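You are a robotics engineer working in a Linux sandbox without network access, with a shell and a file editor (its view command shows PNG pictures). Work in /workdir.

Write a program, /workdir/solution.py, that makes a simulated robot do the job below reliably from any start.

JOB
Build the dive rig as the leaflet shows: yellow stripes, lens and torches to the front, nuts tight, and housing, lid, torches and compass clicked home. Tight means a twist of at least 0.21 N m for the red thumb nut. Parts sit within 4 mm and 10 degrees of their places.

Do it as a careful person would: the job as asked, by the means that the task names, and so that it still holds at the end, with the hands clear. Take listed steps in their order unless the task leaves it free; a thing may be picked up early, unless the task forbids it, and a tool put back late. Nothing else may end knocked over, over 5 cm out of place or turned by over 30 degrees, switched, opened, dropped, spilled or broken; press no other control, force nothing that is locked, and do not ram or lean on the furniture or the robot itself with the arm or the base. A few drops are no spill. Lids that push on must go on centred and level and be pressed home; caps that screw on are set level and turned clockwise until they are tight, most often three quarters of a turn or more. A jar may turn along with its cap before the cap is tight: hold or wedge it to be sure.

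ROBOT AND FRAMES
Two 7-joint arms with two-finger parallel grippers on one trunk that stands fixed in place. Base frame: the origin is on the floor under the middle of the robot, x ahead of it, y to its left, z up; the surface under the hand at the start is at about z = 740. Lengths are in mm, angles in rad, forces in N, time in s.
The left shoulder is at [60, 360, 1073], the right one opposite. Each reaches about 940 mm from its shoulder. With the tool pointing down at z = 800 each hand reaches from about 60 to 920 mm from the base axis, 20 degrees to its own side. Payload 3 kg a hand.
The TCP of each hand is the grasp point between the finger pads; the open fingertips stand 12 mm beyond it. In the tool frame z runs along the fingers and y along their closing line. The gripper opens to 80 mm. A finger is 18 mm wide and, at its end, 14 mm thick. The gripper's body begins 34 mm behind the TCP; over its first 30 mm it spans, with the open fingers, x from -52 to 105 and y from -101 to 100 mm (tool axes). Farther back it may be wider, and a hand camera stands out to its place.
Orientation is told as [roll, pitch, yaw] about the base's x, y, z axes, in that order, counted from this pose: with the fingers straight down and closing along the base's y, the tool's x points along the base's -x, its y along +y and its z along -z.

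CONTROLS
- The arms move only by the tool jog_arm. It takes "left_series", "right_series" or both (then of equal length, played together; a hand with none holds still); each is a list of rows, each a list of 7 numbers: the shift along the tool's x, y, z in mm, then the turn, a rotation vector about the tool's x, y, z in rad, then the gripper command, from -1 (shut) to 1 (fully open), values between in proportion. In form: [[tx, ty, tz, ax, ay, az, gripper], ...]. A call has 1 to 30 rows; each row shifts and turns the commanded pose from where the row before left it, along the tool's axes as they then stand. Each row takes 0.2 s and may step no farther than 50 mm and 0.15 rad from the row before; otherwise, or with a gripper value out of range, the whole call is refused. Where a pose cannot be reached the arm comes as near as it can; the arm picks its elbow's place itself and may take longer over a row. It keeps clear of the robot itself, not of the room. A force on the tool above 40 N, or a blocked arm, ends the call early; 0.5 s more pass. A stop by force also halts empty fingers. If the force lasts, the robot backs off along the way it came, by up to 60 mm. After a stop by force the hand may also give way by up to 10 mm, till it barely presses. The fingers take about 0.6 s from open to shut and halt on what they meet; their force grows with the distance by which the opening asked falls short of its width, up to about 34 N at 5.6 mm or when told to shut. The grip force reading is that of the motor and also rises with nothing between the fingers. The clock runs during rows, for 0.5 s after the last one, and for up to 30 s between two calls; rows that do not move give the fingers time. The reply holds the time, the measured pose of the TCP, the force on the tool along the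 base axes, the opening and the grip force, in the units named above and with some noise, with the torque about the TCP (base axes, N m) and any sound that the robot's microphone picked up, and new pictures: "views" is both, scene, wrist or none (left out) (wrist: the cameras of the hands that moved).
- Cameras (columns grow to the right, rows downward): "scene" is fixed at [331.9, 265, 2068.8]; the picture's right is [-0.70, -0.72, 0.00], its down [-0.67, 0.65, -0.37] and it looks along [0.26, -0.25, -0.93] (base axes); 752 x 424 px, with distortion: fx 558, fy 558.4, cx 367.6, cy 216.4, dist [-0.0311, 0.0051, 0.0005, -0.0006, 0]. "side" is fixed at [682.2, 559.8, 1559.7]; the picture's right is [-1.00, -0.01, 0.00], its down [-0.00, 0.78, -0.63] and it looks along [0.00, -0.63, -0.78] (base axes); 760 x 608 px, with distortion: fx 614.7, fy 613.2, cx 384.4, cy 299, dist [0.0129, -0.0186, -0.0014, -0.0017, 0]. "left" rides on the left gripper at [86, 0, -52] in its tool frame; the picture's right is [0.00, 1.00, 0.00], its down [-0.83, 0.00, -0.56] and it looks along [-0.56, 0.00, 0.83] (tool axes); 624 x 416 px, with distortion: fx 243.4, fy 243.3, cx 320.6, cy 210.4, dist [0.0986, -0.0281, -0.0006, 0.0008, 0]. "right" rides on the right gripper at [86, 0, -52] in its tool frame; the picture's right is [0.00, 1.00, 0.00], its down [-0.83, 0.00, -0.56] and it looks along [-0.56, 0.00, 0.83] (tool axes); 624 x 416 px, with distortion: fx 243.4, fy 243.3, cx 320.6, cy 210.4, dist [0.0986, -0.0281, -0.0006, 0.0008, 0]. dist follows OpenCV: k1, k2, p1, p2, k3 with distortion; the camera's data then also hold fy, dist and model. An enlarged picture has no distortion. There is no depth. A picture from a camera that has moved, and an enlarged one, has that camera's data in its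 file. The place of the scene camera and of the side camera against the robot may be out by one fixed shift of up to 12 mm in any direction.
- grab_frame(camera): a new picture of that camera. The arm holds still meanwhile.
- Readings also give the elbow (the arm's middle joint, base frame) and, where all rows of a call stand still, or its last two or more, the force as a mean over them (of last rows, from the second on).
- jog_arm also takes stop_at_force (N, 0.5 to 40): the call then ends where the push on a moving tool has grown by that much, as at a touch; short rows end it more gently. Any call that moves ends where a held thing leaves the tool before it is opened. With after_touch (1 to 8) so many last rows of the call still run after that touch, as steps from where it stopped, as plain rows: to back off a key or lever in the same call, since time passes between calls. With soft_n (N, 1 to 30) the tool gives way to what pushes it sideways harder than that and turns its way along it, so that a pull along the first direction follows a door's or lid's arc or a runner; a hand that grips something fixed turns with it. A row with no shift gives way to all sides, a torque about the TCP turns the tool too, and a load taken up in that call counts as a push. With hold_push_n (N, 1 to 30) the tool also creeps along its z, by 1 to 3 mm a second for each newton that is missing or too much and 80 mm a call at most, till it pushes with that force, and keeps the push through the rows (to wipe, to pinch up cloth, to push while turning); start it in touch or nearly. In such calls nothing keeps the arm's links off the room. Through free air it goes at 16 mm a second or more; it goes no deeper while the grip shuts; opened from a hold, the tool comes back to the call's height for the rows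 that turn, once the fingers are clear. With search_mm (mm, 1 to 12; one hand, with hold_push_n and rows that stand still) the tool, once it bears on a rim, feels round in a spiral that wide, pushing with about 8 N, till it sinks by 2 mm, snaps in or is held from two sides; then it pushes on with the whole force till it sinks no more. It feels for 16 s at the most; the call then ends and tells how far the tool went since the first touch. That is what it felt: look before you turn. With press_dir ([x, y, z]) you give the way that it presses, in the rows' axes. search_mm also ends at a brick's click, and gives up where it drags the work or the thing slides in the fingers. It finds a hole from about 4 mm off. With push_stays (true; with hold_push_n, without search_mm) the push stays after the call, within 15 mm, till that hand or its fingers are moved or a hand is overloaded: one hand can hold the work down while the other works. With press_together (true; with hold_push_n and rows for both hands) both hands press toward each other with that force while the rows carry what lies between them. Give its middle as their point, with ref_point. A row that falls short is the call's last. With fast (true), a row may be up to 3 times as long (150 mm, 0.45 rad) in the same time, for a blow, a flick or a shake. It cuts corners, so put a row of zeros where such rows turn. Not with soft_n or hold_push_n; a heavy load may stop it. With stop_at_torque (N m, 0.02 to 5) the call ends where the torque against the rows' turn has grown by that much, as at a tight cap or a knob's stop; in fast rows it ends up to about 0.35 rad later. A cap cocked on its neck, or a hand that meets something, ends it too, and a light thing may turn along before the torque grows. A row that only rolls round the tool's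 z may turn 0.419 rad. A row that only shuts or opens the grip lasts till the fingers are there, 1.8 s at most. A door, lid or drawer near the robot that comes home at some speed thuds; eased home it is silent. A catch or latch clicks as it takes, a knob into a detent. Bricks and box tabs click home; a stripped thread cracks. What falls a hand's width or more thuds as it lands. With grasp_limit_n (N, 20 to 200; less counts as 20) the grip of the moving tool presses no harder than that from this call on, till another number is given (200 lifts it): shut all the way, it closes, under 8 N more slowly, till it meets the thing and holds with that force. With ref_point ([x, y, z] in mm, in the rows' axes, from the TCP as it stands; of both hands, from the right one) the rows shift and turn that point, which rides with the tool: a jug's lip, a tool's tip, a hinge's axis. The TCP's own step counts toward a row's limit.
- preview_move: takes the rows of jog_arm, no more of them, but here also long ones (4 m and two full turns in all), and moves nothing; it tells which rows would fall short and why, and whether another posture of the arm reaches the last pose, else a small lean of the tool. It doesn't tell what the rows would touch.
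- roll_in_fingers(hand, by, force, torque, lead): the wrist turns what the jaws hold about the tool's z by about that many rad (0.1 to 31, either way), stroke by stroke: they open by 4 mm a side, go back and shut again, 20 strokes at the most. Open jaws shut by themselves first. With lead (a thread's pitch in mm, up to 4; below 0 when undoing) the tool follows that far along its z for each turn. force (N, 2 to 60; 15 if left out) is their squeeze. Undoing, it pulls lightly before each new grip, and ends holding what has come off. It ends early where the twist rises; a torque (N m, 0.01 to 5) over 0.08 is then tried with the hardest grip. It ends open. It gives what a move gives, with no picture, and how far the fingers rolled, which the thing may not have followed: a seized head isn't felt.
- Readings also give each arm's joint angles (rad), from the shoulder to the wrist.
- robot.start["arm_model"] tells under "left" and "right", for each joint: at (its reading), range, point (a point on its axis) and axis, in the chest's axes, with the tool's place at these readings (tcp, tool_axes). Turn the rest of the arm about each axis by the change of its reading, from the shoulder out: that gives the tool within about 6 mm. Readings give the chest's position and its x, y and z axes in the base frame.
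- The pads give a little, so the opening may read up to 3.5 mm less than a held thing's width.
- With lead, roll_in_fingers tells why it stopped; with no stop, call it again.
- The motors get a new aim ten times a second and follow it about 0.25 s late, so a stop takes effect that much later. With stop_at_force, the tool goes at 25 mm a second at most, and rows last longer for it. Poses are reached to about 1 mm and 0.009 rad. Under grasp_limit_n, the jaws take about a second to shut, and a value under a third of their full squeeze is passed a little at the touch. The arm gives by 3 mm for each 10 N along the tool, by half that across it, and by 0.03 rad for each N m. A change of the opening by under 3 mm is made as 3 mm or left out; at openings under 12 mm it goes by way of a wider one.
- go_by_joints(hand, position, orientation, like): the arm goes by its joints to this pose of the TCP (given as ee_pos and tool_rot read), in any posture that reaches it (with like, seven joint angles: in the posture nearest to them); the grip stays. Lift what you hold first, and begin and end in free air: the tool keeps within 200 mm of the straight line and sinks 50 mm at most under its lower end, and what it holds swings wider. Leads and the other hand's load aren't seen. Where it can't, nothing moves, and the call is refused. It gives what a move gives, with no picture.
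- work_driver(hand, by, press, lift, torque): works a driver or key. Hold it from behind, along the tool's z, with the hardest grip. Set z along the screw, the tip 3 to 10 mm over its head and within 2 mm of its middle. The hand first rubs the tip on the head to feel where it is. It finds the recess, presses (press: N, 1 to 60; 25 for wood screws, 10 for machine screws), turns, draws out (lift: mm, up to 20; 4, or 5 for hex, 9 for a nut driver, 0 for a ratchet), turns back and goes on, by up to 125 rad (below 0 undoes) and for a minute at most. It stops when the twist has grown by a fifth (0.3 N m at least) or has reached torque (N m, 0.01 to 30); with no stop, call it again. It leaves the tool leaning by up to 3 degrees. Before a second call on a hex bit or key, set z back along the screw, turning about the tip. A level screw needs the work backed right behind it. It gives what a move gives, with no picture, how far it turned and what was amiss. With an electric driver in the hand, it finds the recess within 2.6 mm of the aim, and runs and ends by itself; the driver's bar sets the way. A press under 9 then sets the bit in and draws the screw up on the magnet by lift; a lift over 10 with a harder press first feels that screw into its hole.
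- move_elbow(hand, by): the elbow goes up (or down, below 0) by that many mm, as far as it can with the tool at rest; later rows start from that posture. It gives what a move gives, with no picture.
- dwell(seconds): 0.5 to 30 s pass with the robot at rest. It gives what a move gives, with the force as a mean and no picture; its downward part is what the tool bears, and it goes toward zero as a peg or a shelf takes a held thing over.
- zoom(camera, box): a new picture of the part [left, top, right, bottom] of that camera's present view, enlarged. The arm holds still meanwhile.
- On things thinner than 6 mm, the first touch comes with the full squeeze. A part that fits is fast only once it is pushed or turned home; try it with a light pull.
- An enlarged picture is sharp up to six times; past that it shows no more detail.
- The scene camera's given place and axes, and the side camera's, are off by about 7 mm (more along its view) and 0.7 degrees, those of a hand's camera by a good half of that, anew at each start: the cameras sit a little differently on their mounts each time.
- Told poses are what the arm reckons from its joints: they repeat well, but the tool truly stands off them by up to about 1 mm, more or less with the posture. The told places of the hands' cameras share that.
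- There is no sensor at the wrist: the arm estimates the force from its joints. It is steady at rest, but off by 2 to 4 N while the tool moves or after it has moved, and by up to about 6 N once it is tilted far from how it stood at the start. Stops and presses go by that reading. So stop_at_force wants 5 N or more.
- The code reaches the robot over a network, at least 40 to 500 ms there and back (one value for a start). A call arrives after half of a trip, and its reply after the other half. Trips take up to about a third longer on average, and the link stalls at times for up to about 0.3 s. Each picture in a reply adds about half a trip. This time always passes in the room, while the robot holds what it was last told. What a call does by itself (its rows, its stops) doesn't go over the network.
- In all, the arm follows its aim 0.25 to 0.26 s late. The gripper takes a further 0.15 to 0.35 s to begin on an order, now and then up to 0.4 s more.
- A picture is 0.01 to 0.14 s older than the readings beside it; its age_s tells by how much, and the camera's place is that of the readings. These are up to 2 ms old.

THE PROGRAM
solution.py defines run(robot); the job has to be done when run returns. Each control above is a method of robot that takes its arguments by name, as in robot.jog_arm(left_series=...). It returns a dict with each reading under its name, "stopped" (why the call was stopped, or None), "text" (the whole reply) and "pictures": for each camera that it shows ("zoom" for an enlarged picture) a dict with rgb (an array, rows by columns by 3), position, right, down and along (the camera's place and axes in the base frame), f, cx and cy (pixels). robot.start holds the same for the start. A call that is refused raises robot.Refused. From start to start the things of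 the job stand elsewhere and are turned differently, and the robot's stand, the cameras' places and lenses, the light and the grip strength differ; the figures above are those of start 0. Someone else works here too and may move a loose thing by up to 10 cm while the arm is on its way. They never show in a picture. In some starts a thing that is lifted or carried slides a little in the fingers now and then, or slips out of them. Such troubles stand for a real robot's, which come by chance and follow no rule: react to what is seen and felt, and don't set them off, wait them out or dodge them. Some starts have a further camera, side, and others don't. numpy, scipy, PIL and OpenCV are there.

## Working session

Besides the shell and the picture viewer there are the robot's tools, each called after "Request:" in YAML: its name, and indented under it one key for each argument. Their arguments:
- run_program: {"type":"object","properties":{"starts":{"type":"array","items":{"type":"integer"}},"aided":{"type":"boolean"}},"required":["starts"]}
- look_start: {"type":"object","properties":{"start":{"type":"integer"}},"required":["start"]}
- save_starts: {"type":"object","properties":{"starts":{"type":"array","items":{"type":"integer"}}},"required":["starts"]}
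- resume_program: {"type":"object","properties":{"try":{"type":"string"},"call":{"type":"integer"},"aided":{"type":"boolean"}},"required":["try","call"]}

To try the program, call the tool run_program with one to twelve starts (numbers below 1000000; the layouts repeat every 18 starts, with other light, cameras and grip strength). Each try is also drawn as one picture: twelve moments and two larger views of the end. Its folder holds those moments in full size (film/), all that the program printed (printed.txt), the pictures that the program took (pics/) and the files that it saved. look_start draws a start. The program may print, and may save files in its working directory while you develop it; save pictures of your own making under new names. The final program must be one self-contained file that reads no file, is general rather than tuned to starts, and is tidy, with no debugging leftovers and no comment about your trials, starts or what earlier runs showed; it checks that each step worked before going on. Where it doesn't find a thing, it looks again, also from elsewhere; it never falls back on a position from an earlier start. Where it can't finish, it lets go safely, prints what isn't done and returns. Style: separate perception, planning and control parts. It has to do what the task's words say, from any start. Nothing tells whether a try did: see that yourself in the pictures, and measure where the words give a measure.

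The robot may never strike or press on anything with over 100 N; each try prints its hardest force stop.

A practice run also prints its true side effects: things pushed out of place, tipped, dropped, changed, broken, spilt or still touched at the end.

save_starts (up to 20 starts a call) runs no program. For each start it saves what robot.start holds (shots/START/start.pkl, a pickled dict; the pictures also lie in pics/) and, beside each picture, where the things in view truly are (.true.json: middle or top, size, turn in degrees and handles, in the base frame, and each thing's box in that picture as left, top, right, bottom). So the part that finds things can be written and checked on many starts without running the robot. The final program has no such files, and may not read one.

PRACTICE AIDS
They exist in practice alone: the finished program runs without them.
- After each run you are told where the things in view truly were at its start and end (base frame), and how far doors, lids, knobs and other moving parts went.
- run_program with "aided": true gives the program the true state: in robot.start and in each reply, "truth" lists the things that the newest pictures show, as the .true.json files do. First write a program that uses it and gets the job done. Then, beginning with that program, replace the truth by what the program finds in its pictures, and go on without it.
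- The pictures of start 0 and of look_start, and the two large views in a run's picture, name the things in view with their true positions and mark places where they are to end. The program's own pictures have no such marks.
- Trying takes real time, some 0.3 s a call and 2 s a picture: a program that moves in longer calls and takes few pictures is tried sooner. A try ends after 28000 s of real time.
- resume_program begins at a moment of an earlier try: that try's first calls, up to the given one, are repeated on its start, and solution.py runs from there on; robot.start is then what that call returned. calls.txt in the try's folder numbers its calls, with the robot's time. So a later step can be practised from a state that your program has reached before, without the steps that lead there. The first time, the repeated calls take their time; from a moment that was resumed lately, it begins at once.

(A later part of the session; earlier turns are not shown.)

```bash
cd /workdir; cat src/33_scene.py | sed -n 1,212p; grep -n "class Fit" -A45 src/31_fit.py
```

```text
# ----------------------------------------------------------------------------
# Perception: the scene
# ----------------------------------------------------------------------------

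@dataclass(eq=False)
class Thing:
    kind: Kind
    pose: np.ndarray
    mounted: bool = False
    failed: list = field(default_factory=list)

    @property
    def body(self):
        return self.kind.shape, self.pose

    @property
    def middle(self):
        return apply(self.pose, self.kind.shape.middle)


@dataclass(eq=False)
class Suspect:
    """Something unaccounted for that shows a colour round a pixel and rests lower than top."""
    view: View
    pixel: np.ndarray
    colour: int
    top: float
    middle: np.ndarray = None


class Scene:
    """What is known of the things on the table, where the lost ones were last, and any hand in the way."""

    def __init__(self):
        self.fixtures, self.things, self.lost, self.hands = [], [], [], []

    def named(self, name, mounted=False):
        return [t for t in self.things if t.kind.name == name and t.mounted == mounted]

    def missing(self, kind):
        return kind.count - sum(t.kind is kind for t in self.things)

    def lose(self, thing):
        if thing in self.things:
            self.things.remove(thing)
            self.lost.append(thing)

    def bodies(self, but=()):
        return [t.body for t in self.things + self.hands if t not in but]

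    @property
    def bench(self):
        """The place, in front of the trays, at which the rig is built facing the robot."""
        return pose(self.fixtures[0].pose[0, 3] - 250, 0, TABLE, -pi / 2)

    @property
    def table(self):
        """The least and the greatest x and y of the table top. A wall stands along the least y."""
        middle = (self.fixtures[0].pose[:2, 3] + self.fixtures[1].pose[:2, 3]) / 2
        return middle + [-425, -685], middle + [370, 615]

    def floor(self, point):
        for tray in self.fixtures[:2]:
            if (np.abs(apply(inv(tray.pose), point)[:2]) < tray.kind.shape.high[:2]).all():
                return TABLE + TRAY_FLOOR
        return TABLE

    def on_table(self, point):
        """Whether a point is on the table in front of the leaflet."""
        sheet, (low, high) = self.fixtures[2], self.table
        x, y, _ = apply(inv(sheet.pose), point)
        in_front = y < (-8 if abs(x) < sheet.kind.shape.high[0] else 120)
        return in_front and all(low - 20 < point[:2]) and point[1] < high[1]

    def find_fixtures(self, views):
        """Find the two trays, which face the robot, and the leaflet behind them."""
        trays = []
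        for kind, side in ((KINDS["first tray"], 1), (KINDS["second tray"], -1)):
            template = TrayTemplate(kind.shape)
            found = [(*template.best_place(view, pixels, TABLE, (-pi / 2 - 0.1, -pi / 2 + 0.1)), view)
                     for view in views for pixels in patches(view, BEIGE, view.covered([]), 3000)
                     if side * view.on_plane(pixels, TABLE)[:, 1].mean() > 0]
            (x, y, yaw), score, view = max(found, key=lambda f: f[1], default=((0, 0, 0), 0, None))
            if score < 0.35:
                return False
            result = fit_pose([view], [(kind.shape, pose(x, y, TABLE, yaw))], [1, 1, 0, 0, 0, 0.006])
            TRACE(kind.name, score, result)
            trays.append(Thing(kind, result.pose))
        x, y, _ = (trays[0].pose[:3, 3] + trays[1].pose[:3, 3]) / 2
        sheet = Thing(KINDS["leaflet"], pose(x + 180, y - 54, TABLE, -pi / 2))
        result = fit_pose(views, [sheet.body], [5, 3, 0, 0, 0, 0.01])
        TRACE("leaflet", result)
        if result.edges > 0.5:
            sheet.pose = result.pose
        self.fixtures = trays + [sheet]
        return True

    def guesses(self, view, kind, taken):
        """Poses at which a thing of this kind may stand, going by one picture."""
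        if kind.key == STEEL:
            for x, y, _ in ring_centres(view, (22.5, 5.7), TABLE + 13.5, taken):
                yield pose(x, y, TABLE)
            return
        template = (OutlineTemplate if kind.name == "camera" else Template)(kind.shape, pose(), kind.key)
        z = TABLE + TRAY_FLOOR + kind.foot
        for pixels in patches(view, kind.key, taken, 12):
            spots = view.on_plane(pixels, z + template.anchors[:, 2].mean())
            size = norm(spots - spots.mean(axis=0), axis=1).max()
            wanted = norm(template.anchors - template.anchors.mean(axis=0), axis=1).max()
            if not 0.3 * wanted < size < 2 * wanted + 45 or not self.on_table(spots.mean(axis=0)):
                continue
            yaws = (0, 2 * pi / kind.turns if kind.turns else 0)
            (x, y, yaw), score = template.best_place(view, pixels, z, yaws)
            if score > 0.5:
                yield pose(x, y, z, yaw)
                if kind.key == BLUE:
                    yield pose(x, y, z, yaw + pi)

    def refit(self, views, kind, guess, but=(), loose=1.0):
        """The pose of a thing that rests about as guessed."""
        yaw = loose * 2.5 / kind.shape.radius if kind.turns or lean(guess) > 0.1 else 0
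        if kind.name == "bar":
            sigma = [2.5 * loose, 2.5 * loose, 4, 0.1, 0.03, yaw]
            return best_of(fit_pose(views, [(kind.shape, guess @ pose(roll=roll))], sigma, self.bodies(but))
                           for roll in (0, 0.22, -0.22))
        return fit_pose(views, [(kind.shape, guess)], [2 * loose, 2 * loose, 0.3, 0, 0, yaw], self.bodies(but),
                        frame=pose(*apply(guess, kind.shape.middle)))

    def settled(self, view, kind, guess):
        """A guess, set down on what carries it and fitted to the picture."""
        ray = apply(guess, kind.shape.middle) - view.pose[:3, 3]
        for _ in range(2):
            guess = shifted(guess, ray * (self.floor(guess[:3, 3]) + kind.foot - guess[2, 3]) / ray[2])
        return self.refit([view], kind, guess)

    def overlaps(self, kind, T):
        """Whether a thing at this pose would be where another one is known to be."""
        middle = apply(T, kind.shape.middle)
        return any(norm(apply(t.pose, t.kind.shape.surface) - middle, axis=1).min() < 10
                   or norm(t.middle - middle) < 18 for t in self.things)

    def find(self, views, kinds):
        """Add the things of these kinds that the pictures show standing upright."""
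        for kind in kinds:
            if not self.missing(kind):
                continue
            fits = [self.settled(view, kind, guess) for view in views
                    for guess in self.guesses(view, kind, view.covered(self.bodies()))]
            for result in sorted(fits, key=lambda f: -f.score * f.in_picture):
                good = (result.sure and result.in_picture > 0.5
                        and self.on_table(result.pose[:3, 3]) and not self.overlaps(kind, result.pose))
                if good and self.missing(kind):
                    TRACE("found", kind.name, result)
                    self.things.append(Thing(kind, result.pose))

    def top_along(self, view, pixel):
        """The greatest height at which a thing seen at this pixel can rest on what is known."""
        eye = view.pose[:3, 3]
        ray = unit(view.on_plane(pixel[None], TABLE)[0] - eye)
        points = np.concatenate([[[0, 0, TABLE]]] + [apply(T, shape.shell) for shape, T in self.bodies()])
        return points[norm(np.cross(points - eye, ray), axis=1) < 25, 2].max(initial=TABLE + 15) + 3

    def marks(self, view, kind):
        """Pixels, each with a colour of this kind of thing, that no known thing accounts for."""
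        if kind.key == STEEL:
            known = view.covered([t.body for t in self.things if t.kind is kind])
            for z in TABLE + np.array([13.5, 26, 45, 66]):
                for centre in ring_centres(view, (22.5, 5.7), z, known):
                    yield view.project(centre), STEEL
            return
        for colour in {kind.key, BLACK} & set(kind.shape.colour) if kind.key != BLUE else [BLUE]:
            for pixels in patches(view, colour, view.covered(self.bodies(), colour, 3), 25):
                spots = view.on_plane(pixels, TABLE + 20)
                if kind.shape.radius / 15 < norm(spots - spots.mean(axis=0), axis=1).max() < 2 * kind.shape.radius + 25:
                    yield pixels.mean(axis=0), colour

    def suspects(self, view, kind, last):
        """What in a picture could be a thing of this kind, last seen at this point, likeliest first."""
        tumbler, found = Tumbler(kind, [view], self.bodies()), []
        for pixel, colour in [*self.marks(view, kind), (view.project(last), ANY)]:
            suspect = Suspect(view, pixel, colour, self.top_along(view, pixel))
            if view.inside(pixel) and self.on_table(view.on_plane(pixel[None], TABLE + 15)[0]):
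                result = tumbler.best_lie(suspect)
                TRACE("suspect", kind.name, COLOURS[colour], view.on_plane(pixel[None], TABLE + 15)[0].round(), result)
                if result and result.score > 0.35:
                    suspect.middle = apply(result.pose, kind.shape.middle)
                    found.append((result.evidence, suspect))
        return [suspect for _, suspect in sorted(found, key=lambda pair: -pair[0])]

    def find_fallen(self, views, kind, suspect):
        """Add a thing if these further pictures of a suspect show one. Tells whether they do."""
        result = Tumbler(kind, [suspect.view] + views, self.bodies()).best_lie(suspect, thorough=True)
        TRACE("fallen", kind.name, result)
        if not result or not result.sure:
            return False
        T = result.pose
        if kind.flips and T[2, 2] < 0:
            T = T @ kind.symmetries[-1]
        if not kind.turns:
            T = T @ pose(yaw=np.arctan2(T[2, 1], T[2, 0]))
        lowest = min(apply(T, kind.shape.edge), key=lambda point: point[2])
        gap = lowest[2] - self.floor(lowest)
        thing = Thing(kind, raised(T, -gap) if -3 < gap < 1.5 else T)
        if any(t.kind is kind and norm(t.middle - thing.middle) < 10 for t in self.things):
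            return False
        self.things.append(thing)
        return True

    def confirm(self, views, thing):
        """Bring a loose thing's pose up to date, or note its loss. Tells whether it was seen."""
6:class Fit:
7-    """Fitted numbers, with the shares of edges and of colours that agree."""
8-    x: np.ndarray
9-    edges: float
10-    colours: float
11-    count: int
12-    in_picture: float
13-    pose: np.ndarray = None
14-
15-    @property
16-    def score(self):
17-        return self.edges * self.colours
18-
19-    @property
20-    def evidence(self):
21-        """Of two fits that agree equally well, this favours the one that explains more."""
22-        return (self.score - 0.4) * self.count
23-
24-    @property
25-    def sure(self):
26-        """Whether the fit is good enough to tell a thing from anything else."""
27-        return self.count > 20 and self.score > (0.42 if self.count > 400 else 0.5)
28-
29-    @property
30-    def holds(self):
31-        """Whether the fit is good enough for a thing that is expected there."""
32-        return self.edges > 0.42 and (self.colours > 0.5 or self.score > 0.3) and self.count > 30
33-
34-
35-def best_of(fits):
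36-    return max(fits, key=lambda result: result.score)
37-
38-
39-def leverage(slopes):
40-    """Weights for edges that give more say to those that tell what few others do."""
41-    solved = np.linalg.solve(slopes.T @ slopes + 4 * np.eye(slopes.shape[1]), slopes.T)
42-    say = np.abs(np.einsum("ij,ji->i", slopes, solved)) ** 0.7 + 1e-9
43-    return say / say.sum()
44-
45-
46-def coarse_step(sightings, slopes, x, sigma):
47-    """The best of many trial steps, from wide to narrow, for edges that move linearly."""
48-    rng = np.random.default_rng(0)
49-    chosen = [thinned(np.arange(len(s.uv)), 320 // len(sightings) + 20) for s in sightings]
50-    J = np.concatenate([slope[c] for slope, c in zip(slopes, chosen)]) * sigma
51-    strength = np.concatenate([s.strength[c] for s, c in zip(sightings, chosen)])
```

```bash
cd /workdir; cat src/60_job.py
```

```text
# ----------------------------------------------------------------------------
# Control: moving about and looking
# ----------------------------------------------------------------------------

class Workplace:
    """Both arms and the scene that they work in."""
    SURVEY_BOX = [125, 60, 515, 320]

    def __init__(self, robot):
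        self.link = Link(robot)
        self.arms = [Arm(self.link, side) for side in ("left", "right")]
        self.scene = Scene()
        self.chance = np.random.default_rng(0)

    def other(self, arm):
        return self.arms[arm is self.arms[0]]

    def travel(self, arm, goal):
        """Get the other arm out of the way, and go to the goal or to a safe height above it."""
        other = self.other(arm)
        if other.linkage.side * other.tool[1, 3] < 380 and not self.scene.hands:
            self.park(other)
        if arm.is_cramped:
            self.park(arm)
        self.cross(arm, goal)

    def cross(self, arm, goal):
        """Rise, and cross over all that is in the way; a load goes slowly and stays low."""
        start, stride, slope = (arm.tool, 28, 0.8) if arm.load else (arm.tool, 45, 0.0)
        course, length = arm.sweep(start, goal, stride)
        marks = np.linspace(0, 1, int(length / 10) + 2)
        heights = np.full(len(marks), TABLE + 200)
        if self.scene.fixtures:
            load = apply(arm.in_hand, arm.load.kind.shape.shell[::3]) if arm.load else np.zeros((0, 3))
            tools = np.array([course(mark) for mark in marks])
            heights = Relief(self.scene, [arm.load]).cruise(tools, arm.linkage, round(arm.width), load)
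        if arm.load:
            heights[[0, -1]] = np.maximum(heights[[0, -1]], [start[2, 3], goal[2, 3]])
        heights = (heights - slope * np.maximum(length * np.abs(marks[:, None] - marks) - 25, 0)).max(axis=1)
        if not arm.load:
            heights = np.maximum(heights, np.interp(marks, [0, 1], [start[2, 3], goal[2, 3]]))
        if heights[0] > start[2, 3] + 2:
            way = arm.line(raised(start, heights[0] - start[2, 3]), stride=stride)
        else:
            way = []
        for share in eased(length, stride):
            T = course(share)
            way.append(raised(T, np.interp(share, marks, heights) - T[2, 3]))
        arm.go(way)
        arm.lift_elbow()

    def park(self, arm):
        """Bring an arm to its own side, high over the table and in its easy posture."""
        home = tool_at(420, arm.linkage.side * 400, TABLE + 320)
        if arm.is_cramped:
            arm.follow(arm.line(raised(arm.tool, home[2, 3] - arm.tool[2, 3])))
        else:
            self.cross(arm, home)
        if arm.tool[2, 3] < TABLE + 260:
            raise Trouble(f"the {arm.side} arm does not get up")
        arm.unwind(home[:3, 3])

    def survey(self):
        """Calibrate the cameras and find the trays and the things."""
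        wide, close = [], []
        for arm in self.arms:
            for y in (330, 110):
                self.travel(arm, tool_at(610, arm.linkage.side * y, TABLE + 340, pitch=0.22))
                if arm.mount is CAMERA_MOUNT:
                    arm.calibrate()
                wide.append(arm.wide_view())
                close.append(arm.zoomed_view(self.SURVEY_BOX))
            if arm.mount is CAMERA_MOUNT:
                raise Trouble(f"the {arm.side} camera does not show the fingers")
        if not self.scene.find_fixtures(wide):
            raise Trouble("the trays were not found")
        for views in (close, wide):
            self.scene.find(views, KINDS.values())
        middle = pose(*np.mean(self.scene.table, axis=0), TABLE)
        self.scene.lost = [Thing(kind, middle) for kind in KINDS.values() for _ in range(self.scene.missing(kind))]

    def hover(self, arm, x, y, height):
        """Bring a hand's camera over a spot of the table, or as near to it as is easy."""
        spots = np.linspace([max(x, 370), y], [520, arm.linkage.side * 250], 30)
        tools = np.array([tool_at(*spot, TABLE + height, pitch=0.25) for spot in spots])
        self.travel(arm, tools[np.argmax(arm.linkage.strain(tools, Relief(self.scene)) < 2.2)])
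        if arm.asked < WIDEST:
            arm.set_fingers(WIDEST)

    def nearer_arm(self, point):
        return self.arms[bool(point[1] < 0)]

    def examine(self, kind, suspect):
        """Look closely at a suspect from all sides. Tells whether it is a thing of this kind."""
        arm, (x, y, _), views = self.nearer_arm(suspect.middle), suspect.middle, []
        ends = suspect.view.on_plane(np.tile(suspect.pixel, (2, 1)), np.array([TABLE, suspect.top + 15]))
        box = (np.r_[ends, [suspect.middle]][:, None] + kind.shape.radius * np.r_[np.eye(3), -np.eye(3)]).reshape(-1, 3)
        for dx, dy in ((20, 90), (120, 0), (20, -90)):
            self.hover(arm, x + dx, y + dy, 230 + max(suspect.top - TABLE - 100, 0))
            views.append(arm.view_of(box))
        return self.scene.find_fallen(views, kind, suspect)

    def search(self, kind, near):
        """Look from place after place, nearest first, for a thing of this kind with any side up."""
        (low, high), examined = self.scene.table, []
        spots = list(product(self.scene.bench[0, 3] + np.array([-40, 130, 290]),
                             np.linspace(low[1] + 200, high[1] - 150, 5)))
        for spot in [near[:2] + [20, 0], *sorted(spots, key=lambda spot: norm(spot - near[:2]))]:
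            arm = self.nearer_arm(spot)
            self.hover(arm, *(spot + self.chance.uniform(-20, 20, 2)), 260)
            fresh = [suspect for suspect in self.scene.suspects(arm.wide_view(), kind, near)
                     if sum(norm((suspect.middle - place)[:2]) < 40 for place in examined) < 2]
            for suspect in fresh[:2]:
                examined.append(suspect.middle)
                if self.examine(kind, suspect):
                    return True
        return False

    def search_lost(self):
        """Look for each thing that has been lost sight of, and at the rig, which may have moved with it."""
        for base in self.scene.named("base", mounted=True) if self.scene.lost else ():
            arm = self.nearer_arm(self.scene.lost[-1].middle)
            self.hover(arm, *base.middle[:2] + self.chance.uniform([30, -40], [90, 40]), 290)
            self.follow_rig([arm.wide_view()])
        while self.scene.lost:
            thing = self.scene.lost[-1]
            if self.scene.missing(thing.kind):
                self.search(thing.kind, thing.middle)
            self.scene.lost.pop()

    def follow_rig(self, views):
        scene = self.scene
        if not (scene.follow_rig(views) or scene.follow_rig(views, 4) or scene.find_rig(views[0])):
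            raise Trouble("the rig is not where it was")


# ----------------------------------------------------------------------------
# Control: taking things and setting them down
# ----------------------------------------------------------------------------

class Handler(Workplace):
    """Moves loose things about."""
    HOVER = 70.0

    def approach(self, plan):
        """Bring the open fingers round a thing. Tells whether it was still where the plan has it."""
        arm, thing, expected = plan.arm, plan.thing, plan.grip
        self.travel(arm, raised(expected, self.HOVER))
        arm.set_fingers(plan.pick.opening + 30)
        if not self.scene.confirm_round([arm.wide_view()], thing):
            self.scene.lose(thing)
            return False
        lack = Relief(self.scene, but=[thing]).hand_lack(plan.grip, plan.pick.opening)
        TRACE("take", thing.kind.name, arm.side, bearings(plan.grip).round(2), plan.pick.opening, lack[:, 0].round(1))
        if gap_between(expected, plan.grip) > 8 or lack[:, 0].max() > 1.5:
            return False
        arm.set_fingers(plan.pick.opening)
        if not arm.feel(raised(plan.grip, 22)):
            expected = plan.grip
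            if not self.scene.confirm([arm.wide_view()], thing) or gap_between(expected, plan.grip) > 5:
                thing.failed.append(expected)
                arm.go(arm.line(raised(arm.tool, self.HOVER)))
                return False
            arm.feel(plan.grip, slow=10)
        if gap_between(arm.tool, plan.grip) > 2.5:
            raise Trouble(f"the hand met something on its way to the {thing.kind.name}")
        return True

    def take(self, plan):
        """Pick a thing up. Tells whether it was still where the plan has it."""
        arm, thing = plan.arm, plan.thing
        try:
            if not self.approach(plan):
                return False
            free = arm.push
            arm.set_fingers(arm.SHUT)
            TRACE("gripped", arm.width, (arm.tool[:3, 3] - plan.grip[:3, 3]).round(1))
            if not plan.grasp.least < arm.width < plan.grasp.width + 1.5:
                raise Trouble(f"the fingers missed the {thing.kind.name}")
        except Trouble:
            thing.failed.append(plan.grip)
            raise
        if self.other(arm).load is thing:
            self.let_go(self.other(arm), backward=True)
        held = inv(plan.grasp.tool)
        held[[0, 2], 3] = (inv(arm.tool) @ thing.pose @ plan.pick.turn)[[0, 2], 3]
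        arm.load, arm.in_hand, arm.held_width = thing, held, arm.width
        if arm.follow(arm.line(raised(arm.tool, 20), stride=10), rest=0):
            raise Trouble(f"the {thing.kind.name} did not come up with the hand")
        if free - arm.push > 8.5 and thing.kind.name != "base":
            arm.feel(plan.grip, force=20)
            self.scene.lose(thing)
            self.let_go(arm)
            raise Trouble(f"the {thing.kind.name} is caught on something")
        return True

    def let_go(self, arm, backward=False):
        arm.set_fingers(arm.width + Planner.LET_GO)
        arm.load = None
        arm.go(arm.line(arm.tool @ pose(z=-180) if backward else raised(arm.tool, self.HOVER), stride=25))

    def hand_over(self, giver, place, goals):
        """Hold a thing up and have the other hand take it, in a grasp that can bring it to a goal."""
        thing, taker = giver.load, self.other(giver)
        self.travel(giver, place.goal @ inv(giver.in_hand))
        self.see_hold(giver, [giver.wide_view(), giver.view_of(apply(thing.pose, thing.kind.shape.edge))])
        self.scene.hands, thing.failed = [Thing(KINDS["giving hand"], giver.tool)], []
        try:
            plan = Planner(self.scene, [taker], thing).transfer(goals)
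            if not plan or not self.take(plan):
                raise Trouble(f"the {thing.kind.name} could not be passed from hand to hand")
            return plan
        except Trouble:
            if giver.load:
                self.let_go(taker)
                self.park(taker)
            raise
        finally:
            self.scene.hands = []

    def see_hold(self, arm, views):
        """See how the thing sits in the fingers. Tells whether the pictures show it."""
        if not arm.holds:
            raise Trouble(f"the {arm.load.kind.name} has slipped out of the fingers")
        seen = self.scene.follow_held(views, arm.load, arm.tool)
        arm.in_hand = inv(arm.tool) @ arm.load.pose
        return seen

    def set_down(self, arm, place):
        """Lower the held thing till it touches the table, let go, and see how it has come to rest."""
        def above(height):
            return raised(place.goal @ inv(arm.in_hand), height)

        thing = arm.load
        self.travel(arm, above(25))
        self.see_hold(arm, [arm.wide_view()])
        if not arm.feel(above(10)):
            arm.feel(above(-3), slow=8)
        TRACE("set down", (thing.pose[:3, 3] - place.goal[:3, 3]).round(1), arm.push)
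        if not arm.holds:
            raise Trouble(f"the {thing.kind.name} has slipped out of the fingers")
        self.let_go(arm)
        thing.pose, thing.failed = place.rest, []
        if not self.scene.confirm([arm.wide_view()], thing) or lean(place.rest) > 0.01:
            self.scene.lose(thing)

    def empty_hand(self, arm):
        """Set aside what the hand holds, or take note that it is gone."""
        thing = arm.load
        if thing:
            arm.set_fingers(arm.SHUT)
        if thing and arm.holds:
            planner = Planner(self.scene, self.arms, thing)
            hanging = planner.rests([(TOOL_DOWN @ arm.in_hand, 0)])
            place = planner.place_held(arm, planner.stages[0]) or planner.place_held(arm, hanging)
            if not place:
                raise Trouble(f"there is no place to set the {thing.kind.name} down")
            self.set_down(arm, place)
        elif thing or arm.tool[2, 3] < TABLE + 200:
            self.scene.lose(thing)
            self.let_go(arm)

    def fetch(self, kind, goals):
        """Take up a thing of this kind in a grasp that can bring it to one of the goals."""
        for _ in range(10):
            self.search_lost()
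            if not any(self.scene.named(kind.name) or self.search(kind, self.scene.bench[:3, 3]) for _ in range(3)):
                raise Missing(f"no {kind.name} was found")
            things = self.scene.named(kind.name)
            things = [t for t in things if gap_between(t.pose, self.scene.bench) < 180] or things
            plan = (next_transfer(self.scene, self.arms, things, goals)
                    or Planner(self.scene, self.arms, things[0]).topple())
            if not plan:
                self.scene.lose(things[0])
                raise Trouble(f"there is no way to take the {kind.name}")
            TRACE("plan", plan.thing.kind.name, goals.has(plan.place.rest), round(plan.cost, 1), plan.place.drop, "w", plan.grasp.width)
            if not self.take(plan):
                continue
            if plan.hands_over:
                return self.hand_over(plan.arm, plan.place, goals)
            if goals.has(plan.place.rest):
                return plan
            self.set_down(plan.arm, plan.place)
        raise Trouble(f"the {kind.name} could not be taken")


# ----------------------------------------------------------------------------
# Control: putting the parts on the rig
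# ----------------------------------------------------------------------------

class Insertion:
    """A held part on its way into its seat."""

    def __init__(self, work, plan, step):
        self.work, self.scene, self.step = work, work.scene, step
        self.arm, self.part = plan.arm, plan.arm.load
        self.carrier = self.scene.named(step.carrier, mounted=True)[0]
        self.local = min(step.seat @ self.part.kind.headings,
                         key=lambda T: norm(turn_between(self.carrier.pose @ T, plan.place.goal)))
        self.drop = plan.place.drop

    @property
    def seat(self):
        return self.carrier.pose @ self.local

    def above(self, height):
        """The tool's pose when the part is that high over its seat."""
        return raised(self.seat, height) @ inv(self.arm.in_hand)

    @property
    def height(self):
        return self.arm.tool[2, 3] - self.above(0)[2, 3]

    def sight_past(self):
        """See the rig from before and behind it, past a part that hides it from straight above."""
        arm, bench, views = self.arm, self.scene.bench, []
        for side in (1, -1):
            self.work.travel(arm, shifted(self.above(self.step.entry + 25), side * 105 * bench[:3, 1]))
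            for view in (arm.wide_view(), arm.view_of(apply(self.carrier.pose, self.carrier.kind.shape.edge))):
                view.blockers.append(self.part.body)
                views.append(view)
        self.work.follow_rig(views)

    def sight(self):
        """See both the held part and the rig in the same pictures."""
        arm, edge = self.arm, self.part.kind.shape.edge
        views = [arm.wide_view(),
                 arm.view_of(np.r_[apply(self.part.pose, edge), apply(raised(self.seat, self.step.entry), edge)])]
        if not self.work.see_hold(arm, views):
            raise Trouble(f"the {self.step.part} is not in the fingers as it was")
        if not self.step.hides_rig:
            self.work.follow_rig(views)
        if self.carrier.kind.name != "base":
            self.scene.follow_carrier(views, self.carrier)

    def line_up(self):
        """Bring the part to just over where it enters, and see that the hand can follow it down."""
        arm, entry = self.arm, self.step.entry
        if self.step.hides_rig:
            self.sight_past()
        self.work.travel(arm, self.above(entry + 15))
        for _ in range(4):
            self.sight()
            miss = norm((self.part.pose[:3, 3] - self.seat[:3, 3])[:2])
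            TRACE("miss", (self.above(0)[:2, 3] - arm.tool[:2, 3]).round(2), turn_between(arm.tool, self.above(0)).round(3), self.height)
            if self.height < entry + 10 and miss < 1.2 and norm(turn_between(arm.tool, self.above(0))) < 0.025:
                break
            if miss > 3 and self.height > entry + 10:
                arm.go(arm.line(self.above(self.height)))
            arm.feel(self.above(entry + 6))
        goals = Goals(self.seat[None], self.seat[None], self.step.slide)
        place = Planner(self.scene, [arm], self.part, closest=0).place_held(arm, goals)
        TRACE("drop", self.drop, place and place.drop)
        if not place:
            raise Trouble(f"the {self.step.part} has slid too far in the fingers")
        self.drop = place.drop
        arm.feel(self.above(entry + 3))

    @property
    def is_down(self):
        if not self.arm.holds:
            raise Trouble(f"the {self.step.part} has slipped out of the fingers")
        return self.height < max(self.drop, self.step.thread) + 3.2

    def descend(self):
        """Go down to a touch, or as far as the hand can follow the part."""
        if not self.arm.feel(self.above(min(self.height, self.step.entry) - 4), slow=7):
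            self.arm.feel(self.above(self.drop if self.drop > 1.5 else -2), slow=6)

    def lower(self):
        """Lower the part in; a firm push takes it over a chamfer. Tells whether it went as far as it should."""
        arm, step = self.arm, self.step
        free, clicks = arm.push, self.work.link.clicks
        self.descend()
        TRACE("inserted", round(self.height, 1), arm.read("ft_force"), free)
        if not self.is_down:
            arm.press(18, free)
            TRACE("pushed", (arm.tool[:3, 3] - self.above(0)[:3, 3]).round(1), arm.read("ft_force"))
        if not self.is_down:
            self.descend()
        if not self.is_down:
            arm.feel_round()
            TRACE("felt", (arm.tool[:3, 3] - self.above(0)[:3, 3]).round(1), arm.read("ft_force"))
        if not self.is_down:
            return False
        for force in (30, 36) if step.clicks else ():
            if self.work.link.clicks == clicks:
                arm.press(force, free)
        return not step.clicks or self.work.link.clicks > clicks

    def carry_out(self):
        """Put the part in and let go of it."""
        for _ in range(3):
            self.line_up()
            if self.lower():
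                self.arm.set_fingers(self.arm.width + Planner.LET_GO)
                self.arm.load, self.part.pose = None, raised(self.seat, self.step.thread)
                return
            self.arm.feel(self.above(self.step.entry + 15))
        raise Trouble(f"the {self.step.part} does not go in")


class Screwing:
    """A nut on its way down its post. Each stroke is centred on it anew, or it would walk the rig round."""
    HOLD, LEAD = 18.5, 1.25

    def __init__(self, scene, arm, nut, seat):
        self.scene, self.arm, self.nut, self.level = scene, arm, nut, seat[2, 3]

    def centre(self, views):
        """Take a further picture, and bring the open fingers round the nut's axis."""
        arm = self.arm
        views.append(arm.wide_view())
        self.scene.follow_nut(views, self.nut)
        goal = tool_at(*self.nut.pose[:2, 3], self.level + self.HOLD, bearings(arm.tool)[3])
        if gap_between(arm.tool, goal) > 10 and arm.feel(goal, slow=10):
            raise Trouble("the fingers do not get round the nut")
        arm.follow([goal], rest=0)

    def stroke(self, opening, push, angle, stride, torque):
        """Take a new hold on the nut and turn it. Tells whether its twist stopped the turn."""
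        arm, views = self.arm, []
        arm.set_fingers(36)
        self.centre(views)
        room = arm.linkage.roll_room(arm.read("joint angles")) - 0.35
        if room < angle:
            arm.roll(room - angle)
            self.centre(views)
        arm.set_fingers(opening)
        if not 25 < arm.width < 32:
            raise Trouble("the nut is not between the fingers")
        arm.follow([raised(arm.tool, -push)], rest=0)
        stopped = arm.roll(angle, stride, stop_at_torque=torque)
        TRACE("stroke", angle, bool(stopped), arm.read("wrist_torque"), arm.read("ft_force"), arm.width)
        return bool(stopped)

    def tighten(self):
        return self.stroke(self.arm.SHUT, 4, 0.8, 0.05, 0.38)

    def carry_out(self):
        """Spin the nut down with a light grip, and tighten it with the hardest till it holds twice."""
        expected = (self.nut.pose[2, 3] - self.level) / self.LEAD * 2 * pi
        for left in np.arange(expected, -30, -5):
            stopped = self.stroke(28, 1, 5, 0.41, 0.45 if left > 13 else 0.25)
            self.nut.pose[2, 3] = self.level + max(left - 5, 0) * self.LEAD / (2 * pi)
            if (stopped or left < 0) and self.tighten() and self.tighten():
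                self.arm.set_fingers(40)
                return
        raise Trouble("the nut does not get tight")


class Builder(Handler):
    """Builds the rig step by step, with one arm at a time."""

    def __init__(self, robot):
        super().__init__(robot)
        self.done, self.clicked = {}, set()

    def place_base(self):
        kind, bench = KINDS["base"], self.scene.bench
        self.search_lost()
        if not any(kind.is_at(t.pose, bench, 10, 0.1) for t in self.scene.named("base")):
            plan = self.fetch(kind, Goals(bench[None], bench[None], most_tilt=0.63))
            self.set_down(plan.arm, plan.place)
        for base in self.scene.named("base"):
            base.mounted = kind.is_at(base.pose, bench, 10, 0.1)
        if not self.scene.named("base", mounted=True):
            raise Trouble("the base does not stand where it was put")

    def seat(self, step):
        return self.scene.named(step.carrier, mounted=True)[0].pose @ step.seat

    def inspect(self, arm, part, step):
        """See, from the front, that a part is home."""
        def home(T):
            return T is not None and gap_between(T, self.seat(step)) < 3 + 2 * step.clicks and lean(T) < 0.1

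        self.travel(arm, tool_at(*part.middle + 70 * UP))
        views = [arm.wide_view(), arm.view_of(apply(part.pose, part.kind.shape.edge))]
        seen = self.scene.over_seat(views, part, self.seat(step), step.entry)
        if not home(seen) and self.scene.follow_rig(views):
            seen = self.scene.over_seat(views, part, self.seat(step), step.entry)
        part.mounted = home(seen)
        if not part.mounted:
            self.scene.lose(part)
            raise Trouble(f"the {step.part} is not home")
        part.pose, self.done[step] = self.seat(step), part

    def in_seat(self, step):
        """A part that is already in its seat without having been checked there, or None."""
        kind, goal = KINDS[step.part], raised(self.seat(step), step.thread / 2)
        return next((thing for thing in self.scene.named(step.part) if step.clicks == (step in self.clicked)
                     and kind.is_at(thing.pose, goal, 3 + step.thread / 2, 0.15)), None)

    def mount(self, step):
        self.search_lost()
        part = self.in_seat(step)
        if part:
            arm = self.nearer_arm(part.middle)
            self.travel(arm, tool_at(*part.middle + 50 * UP))
        else:
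            self.clicked.discard(step)
            plan = self.fetch(KINDS[step.part], step.goals(self.seat(step)))
            part, arm = plan.thing, plan.arm
            Insertion(self, plan, step).carry_out()
            if step.clicks:
                self.clicked.add(step)
        if step.thread:
            try:
                Screwing(self.scene, arm, part, self.seat(step)).carry_out()
            except Trouble:
                self.scene.lose(part)
                raise
        arm.go(arm.line(raised(arm.tool, 45), stride=25))
        self.inspect(arm, part, step)

    def review(self):
        """See that the parts on top, which nothing holds down, are all still home."""
        for step in STEPS:
            if step.carrier == "bar":
                self.inspect(self.arms[1], self.done.pop(step), step)

    def persist(self, action, *arguments):
        """Try an action till it works, with empty hands each time."""
        for tries in range(8):
            try:
                for arm in self.arms if tries else ():
                    self.empty_hand(arm)
                return action(*arguments)
            except Missing:
                raise
            except Trouble as trouble:
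                TRACE("TROUBLE", trouble)
                CHECKPOINT(self, None)
                print(f"Trying again: {trouble}.")
                last = trouble
        raise last

    def mount_all(self):
        for step in STEPS:
            if step not in self.done:
                CHECKPOINT(self, f"{STEPS.index(step)}_{step.part}")
                self.persist(self.mount, step)

    def build(self):
        if not self.scene.fixtures:
            self.persist(self.survey)
        CHECKPOINT(self, "base")
        if not self.scene.named("base", mounted=True):
            self.persist(self.place_base)
        for _ in range(3):
            self.mount_all()
            CHECKPOINT(self, "end")
            with suppress(Trouble):
                return self.review()
        self.mount_all()

    def withdraw(self):
        """Let go of everything and take the hands away."""
        for arm in self.arms:
            for action in [self.empty_hand] * 3 + [self.park] * 2:
                with suppress(Trouble):
                    action(arm)

    def not_done(self):
        names = [step.part for step in STEPS if step not in self.done]
        return names if self.scene.named("base", mounted=True) else ["base"] + names


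def run(robot):
    builder = Builder(robot)
    try:
        builder.build()
    except Trouble as trouble:
        print(f"Stopping: {trouble}.")
    finally:
        builder.withdraw()
    missing = builder.not_done()
    print(f"Not done: {', '.join(missing)}." if missing else "The rig is built.")
```

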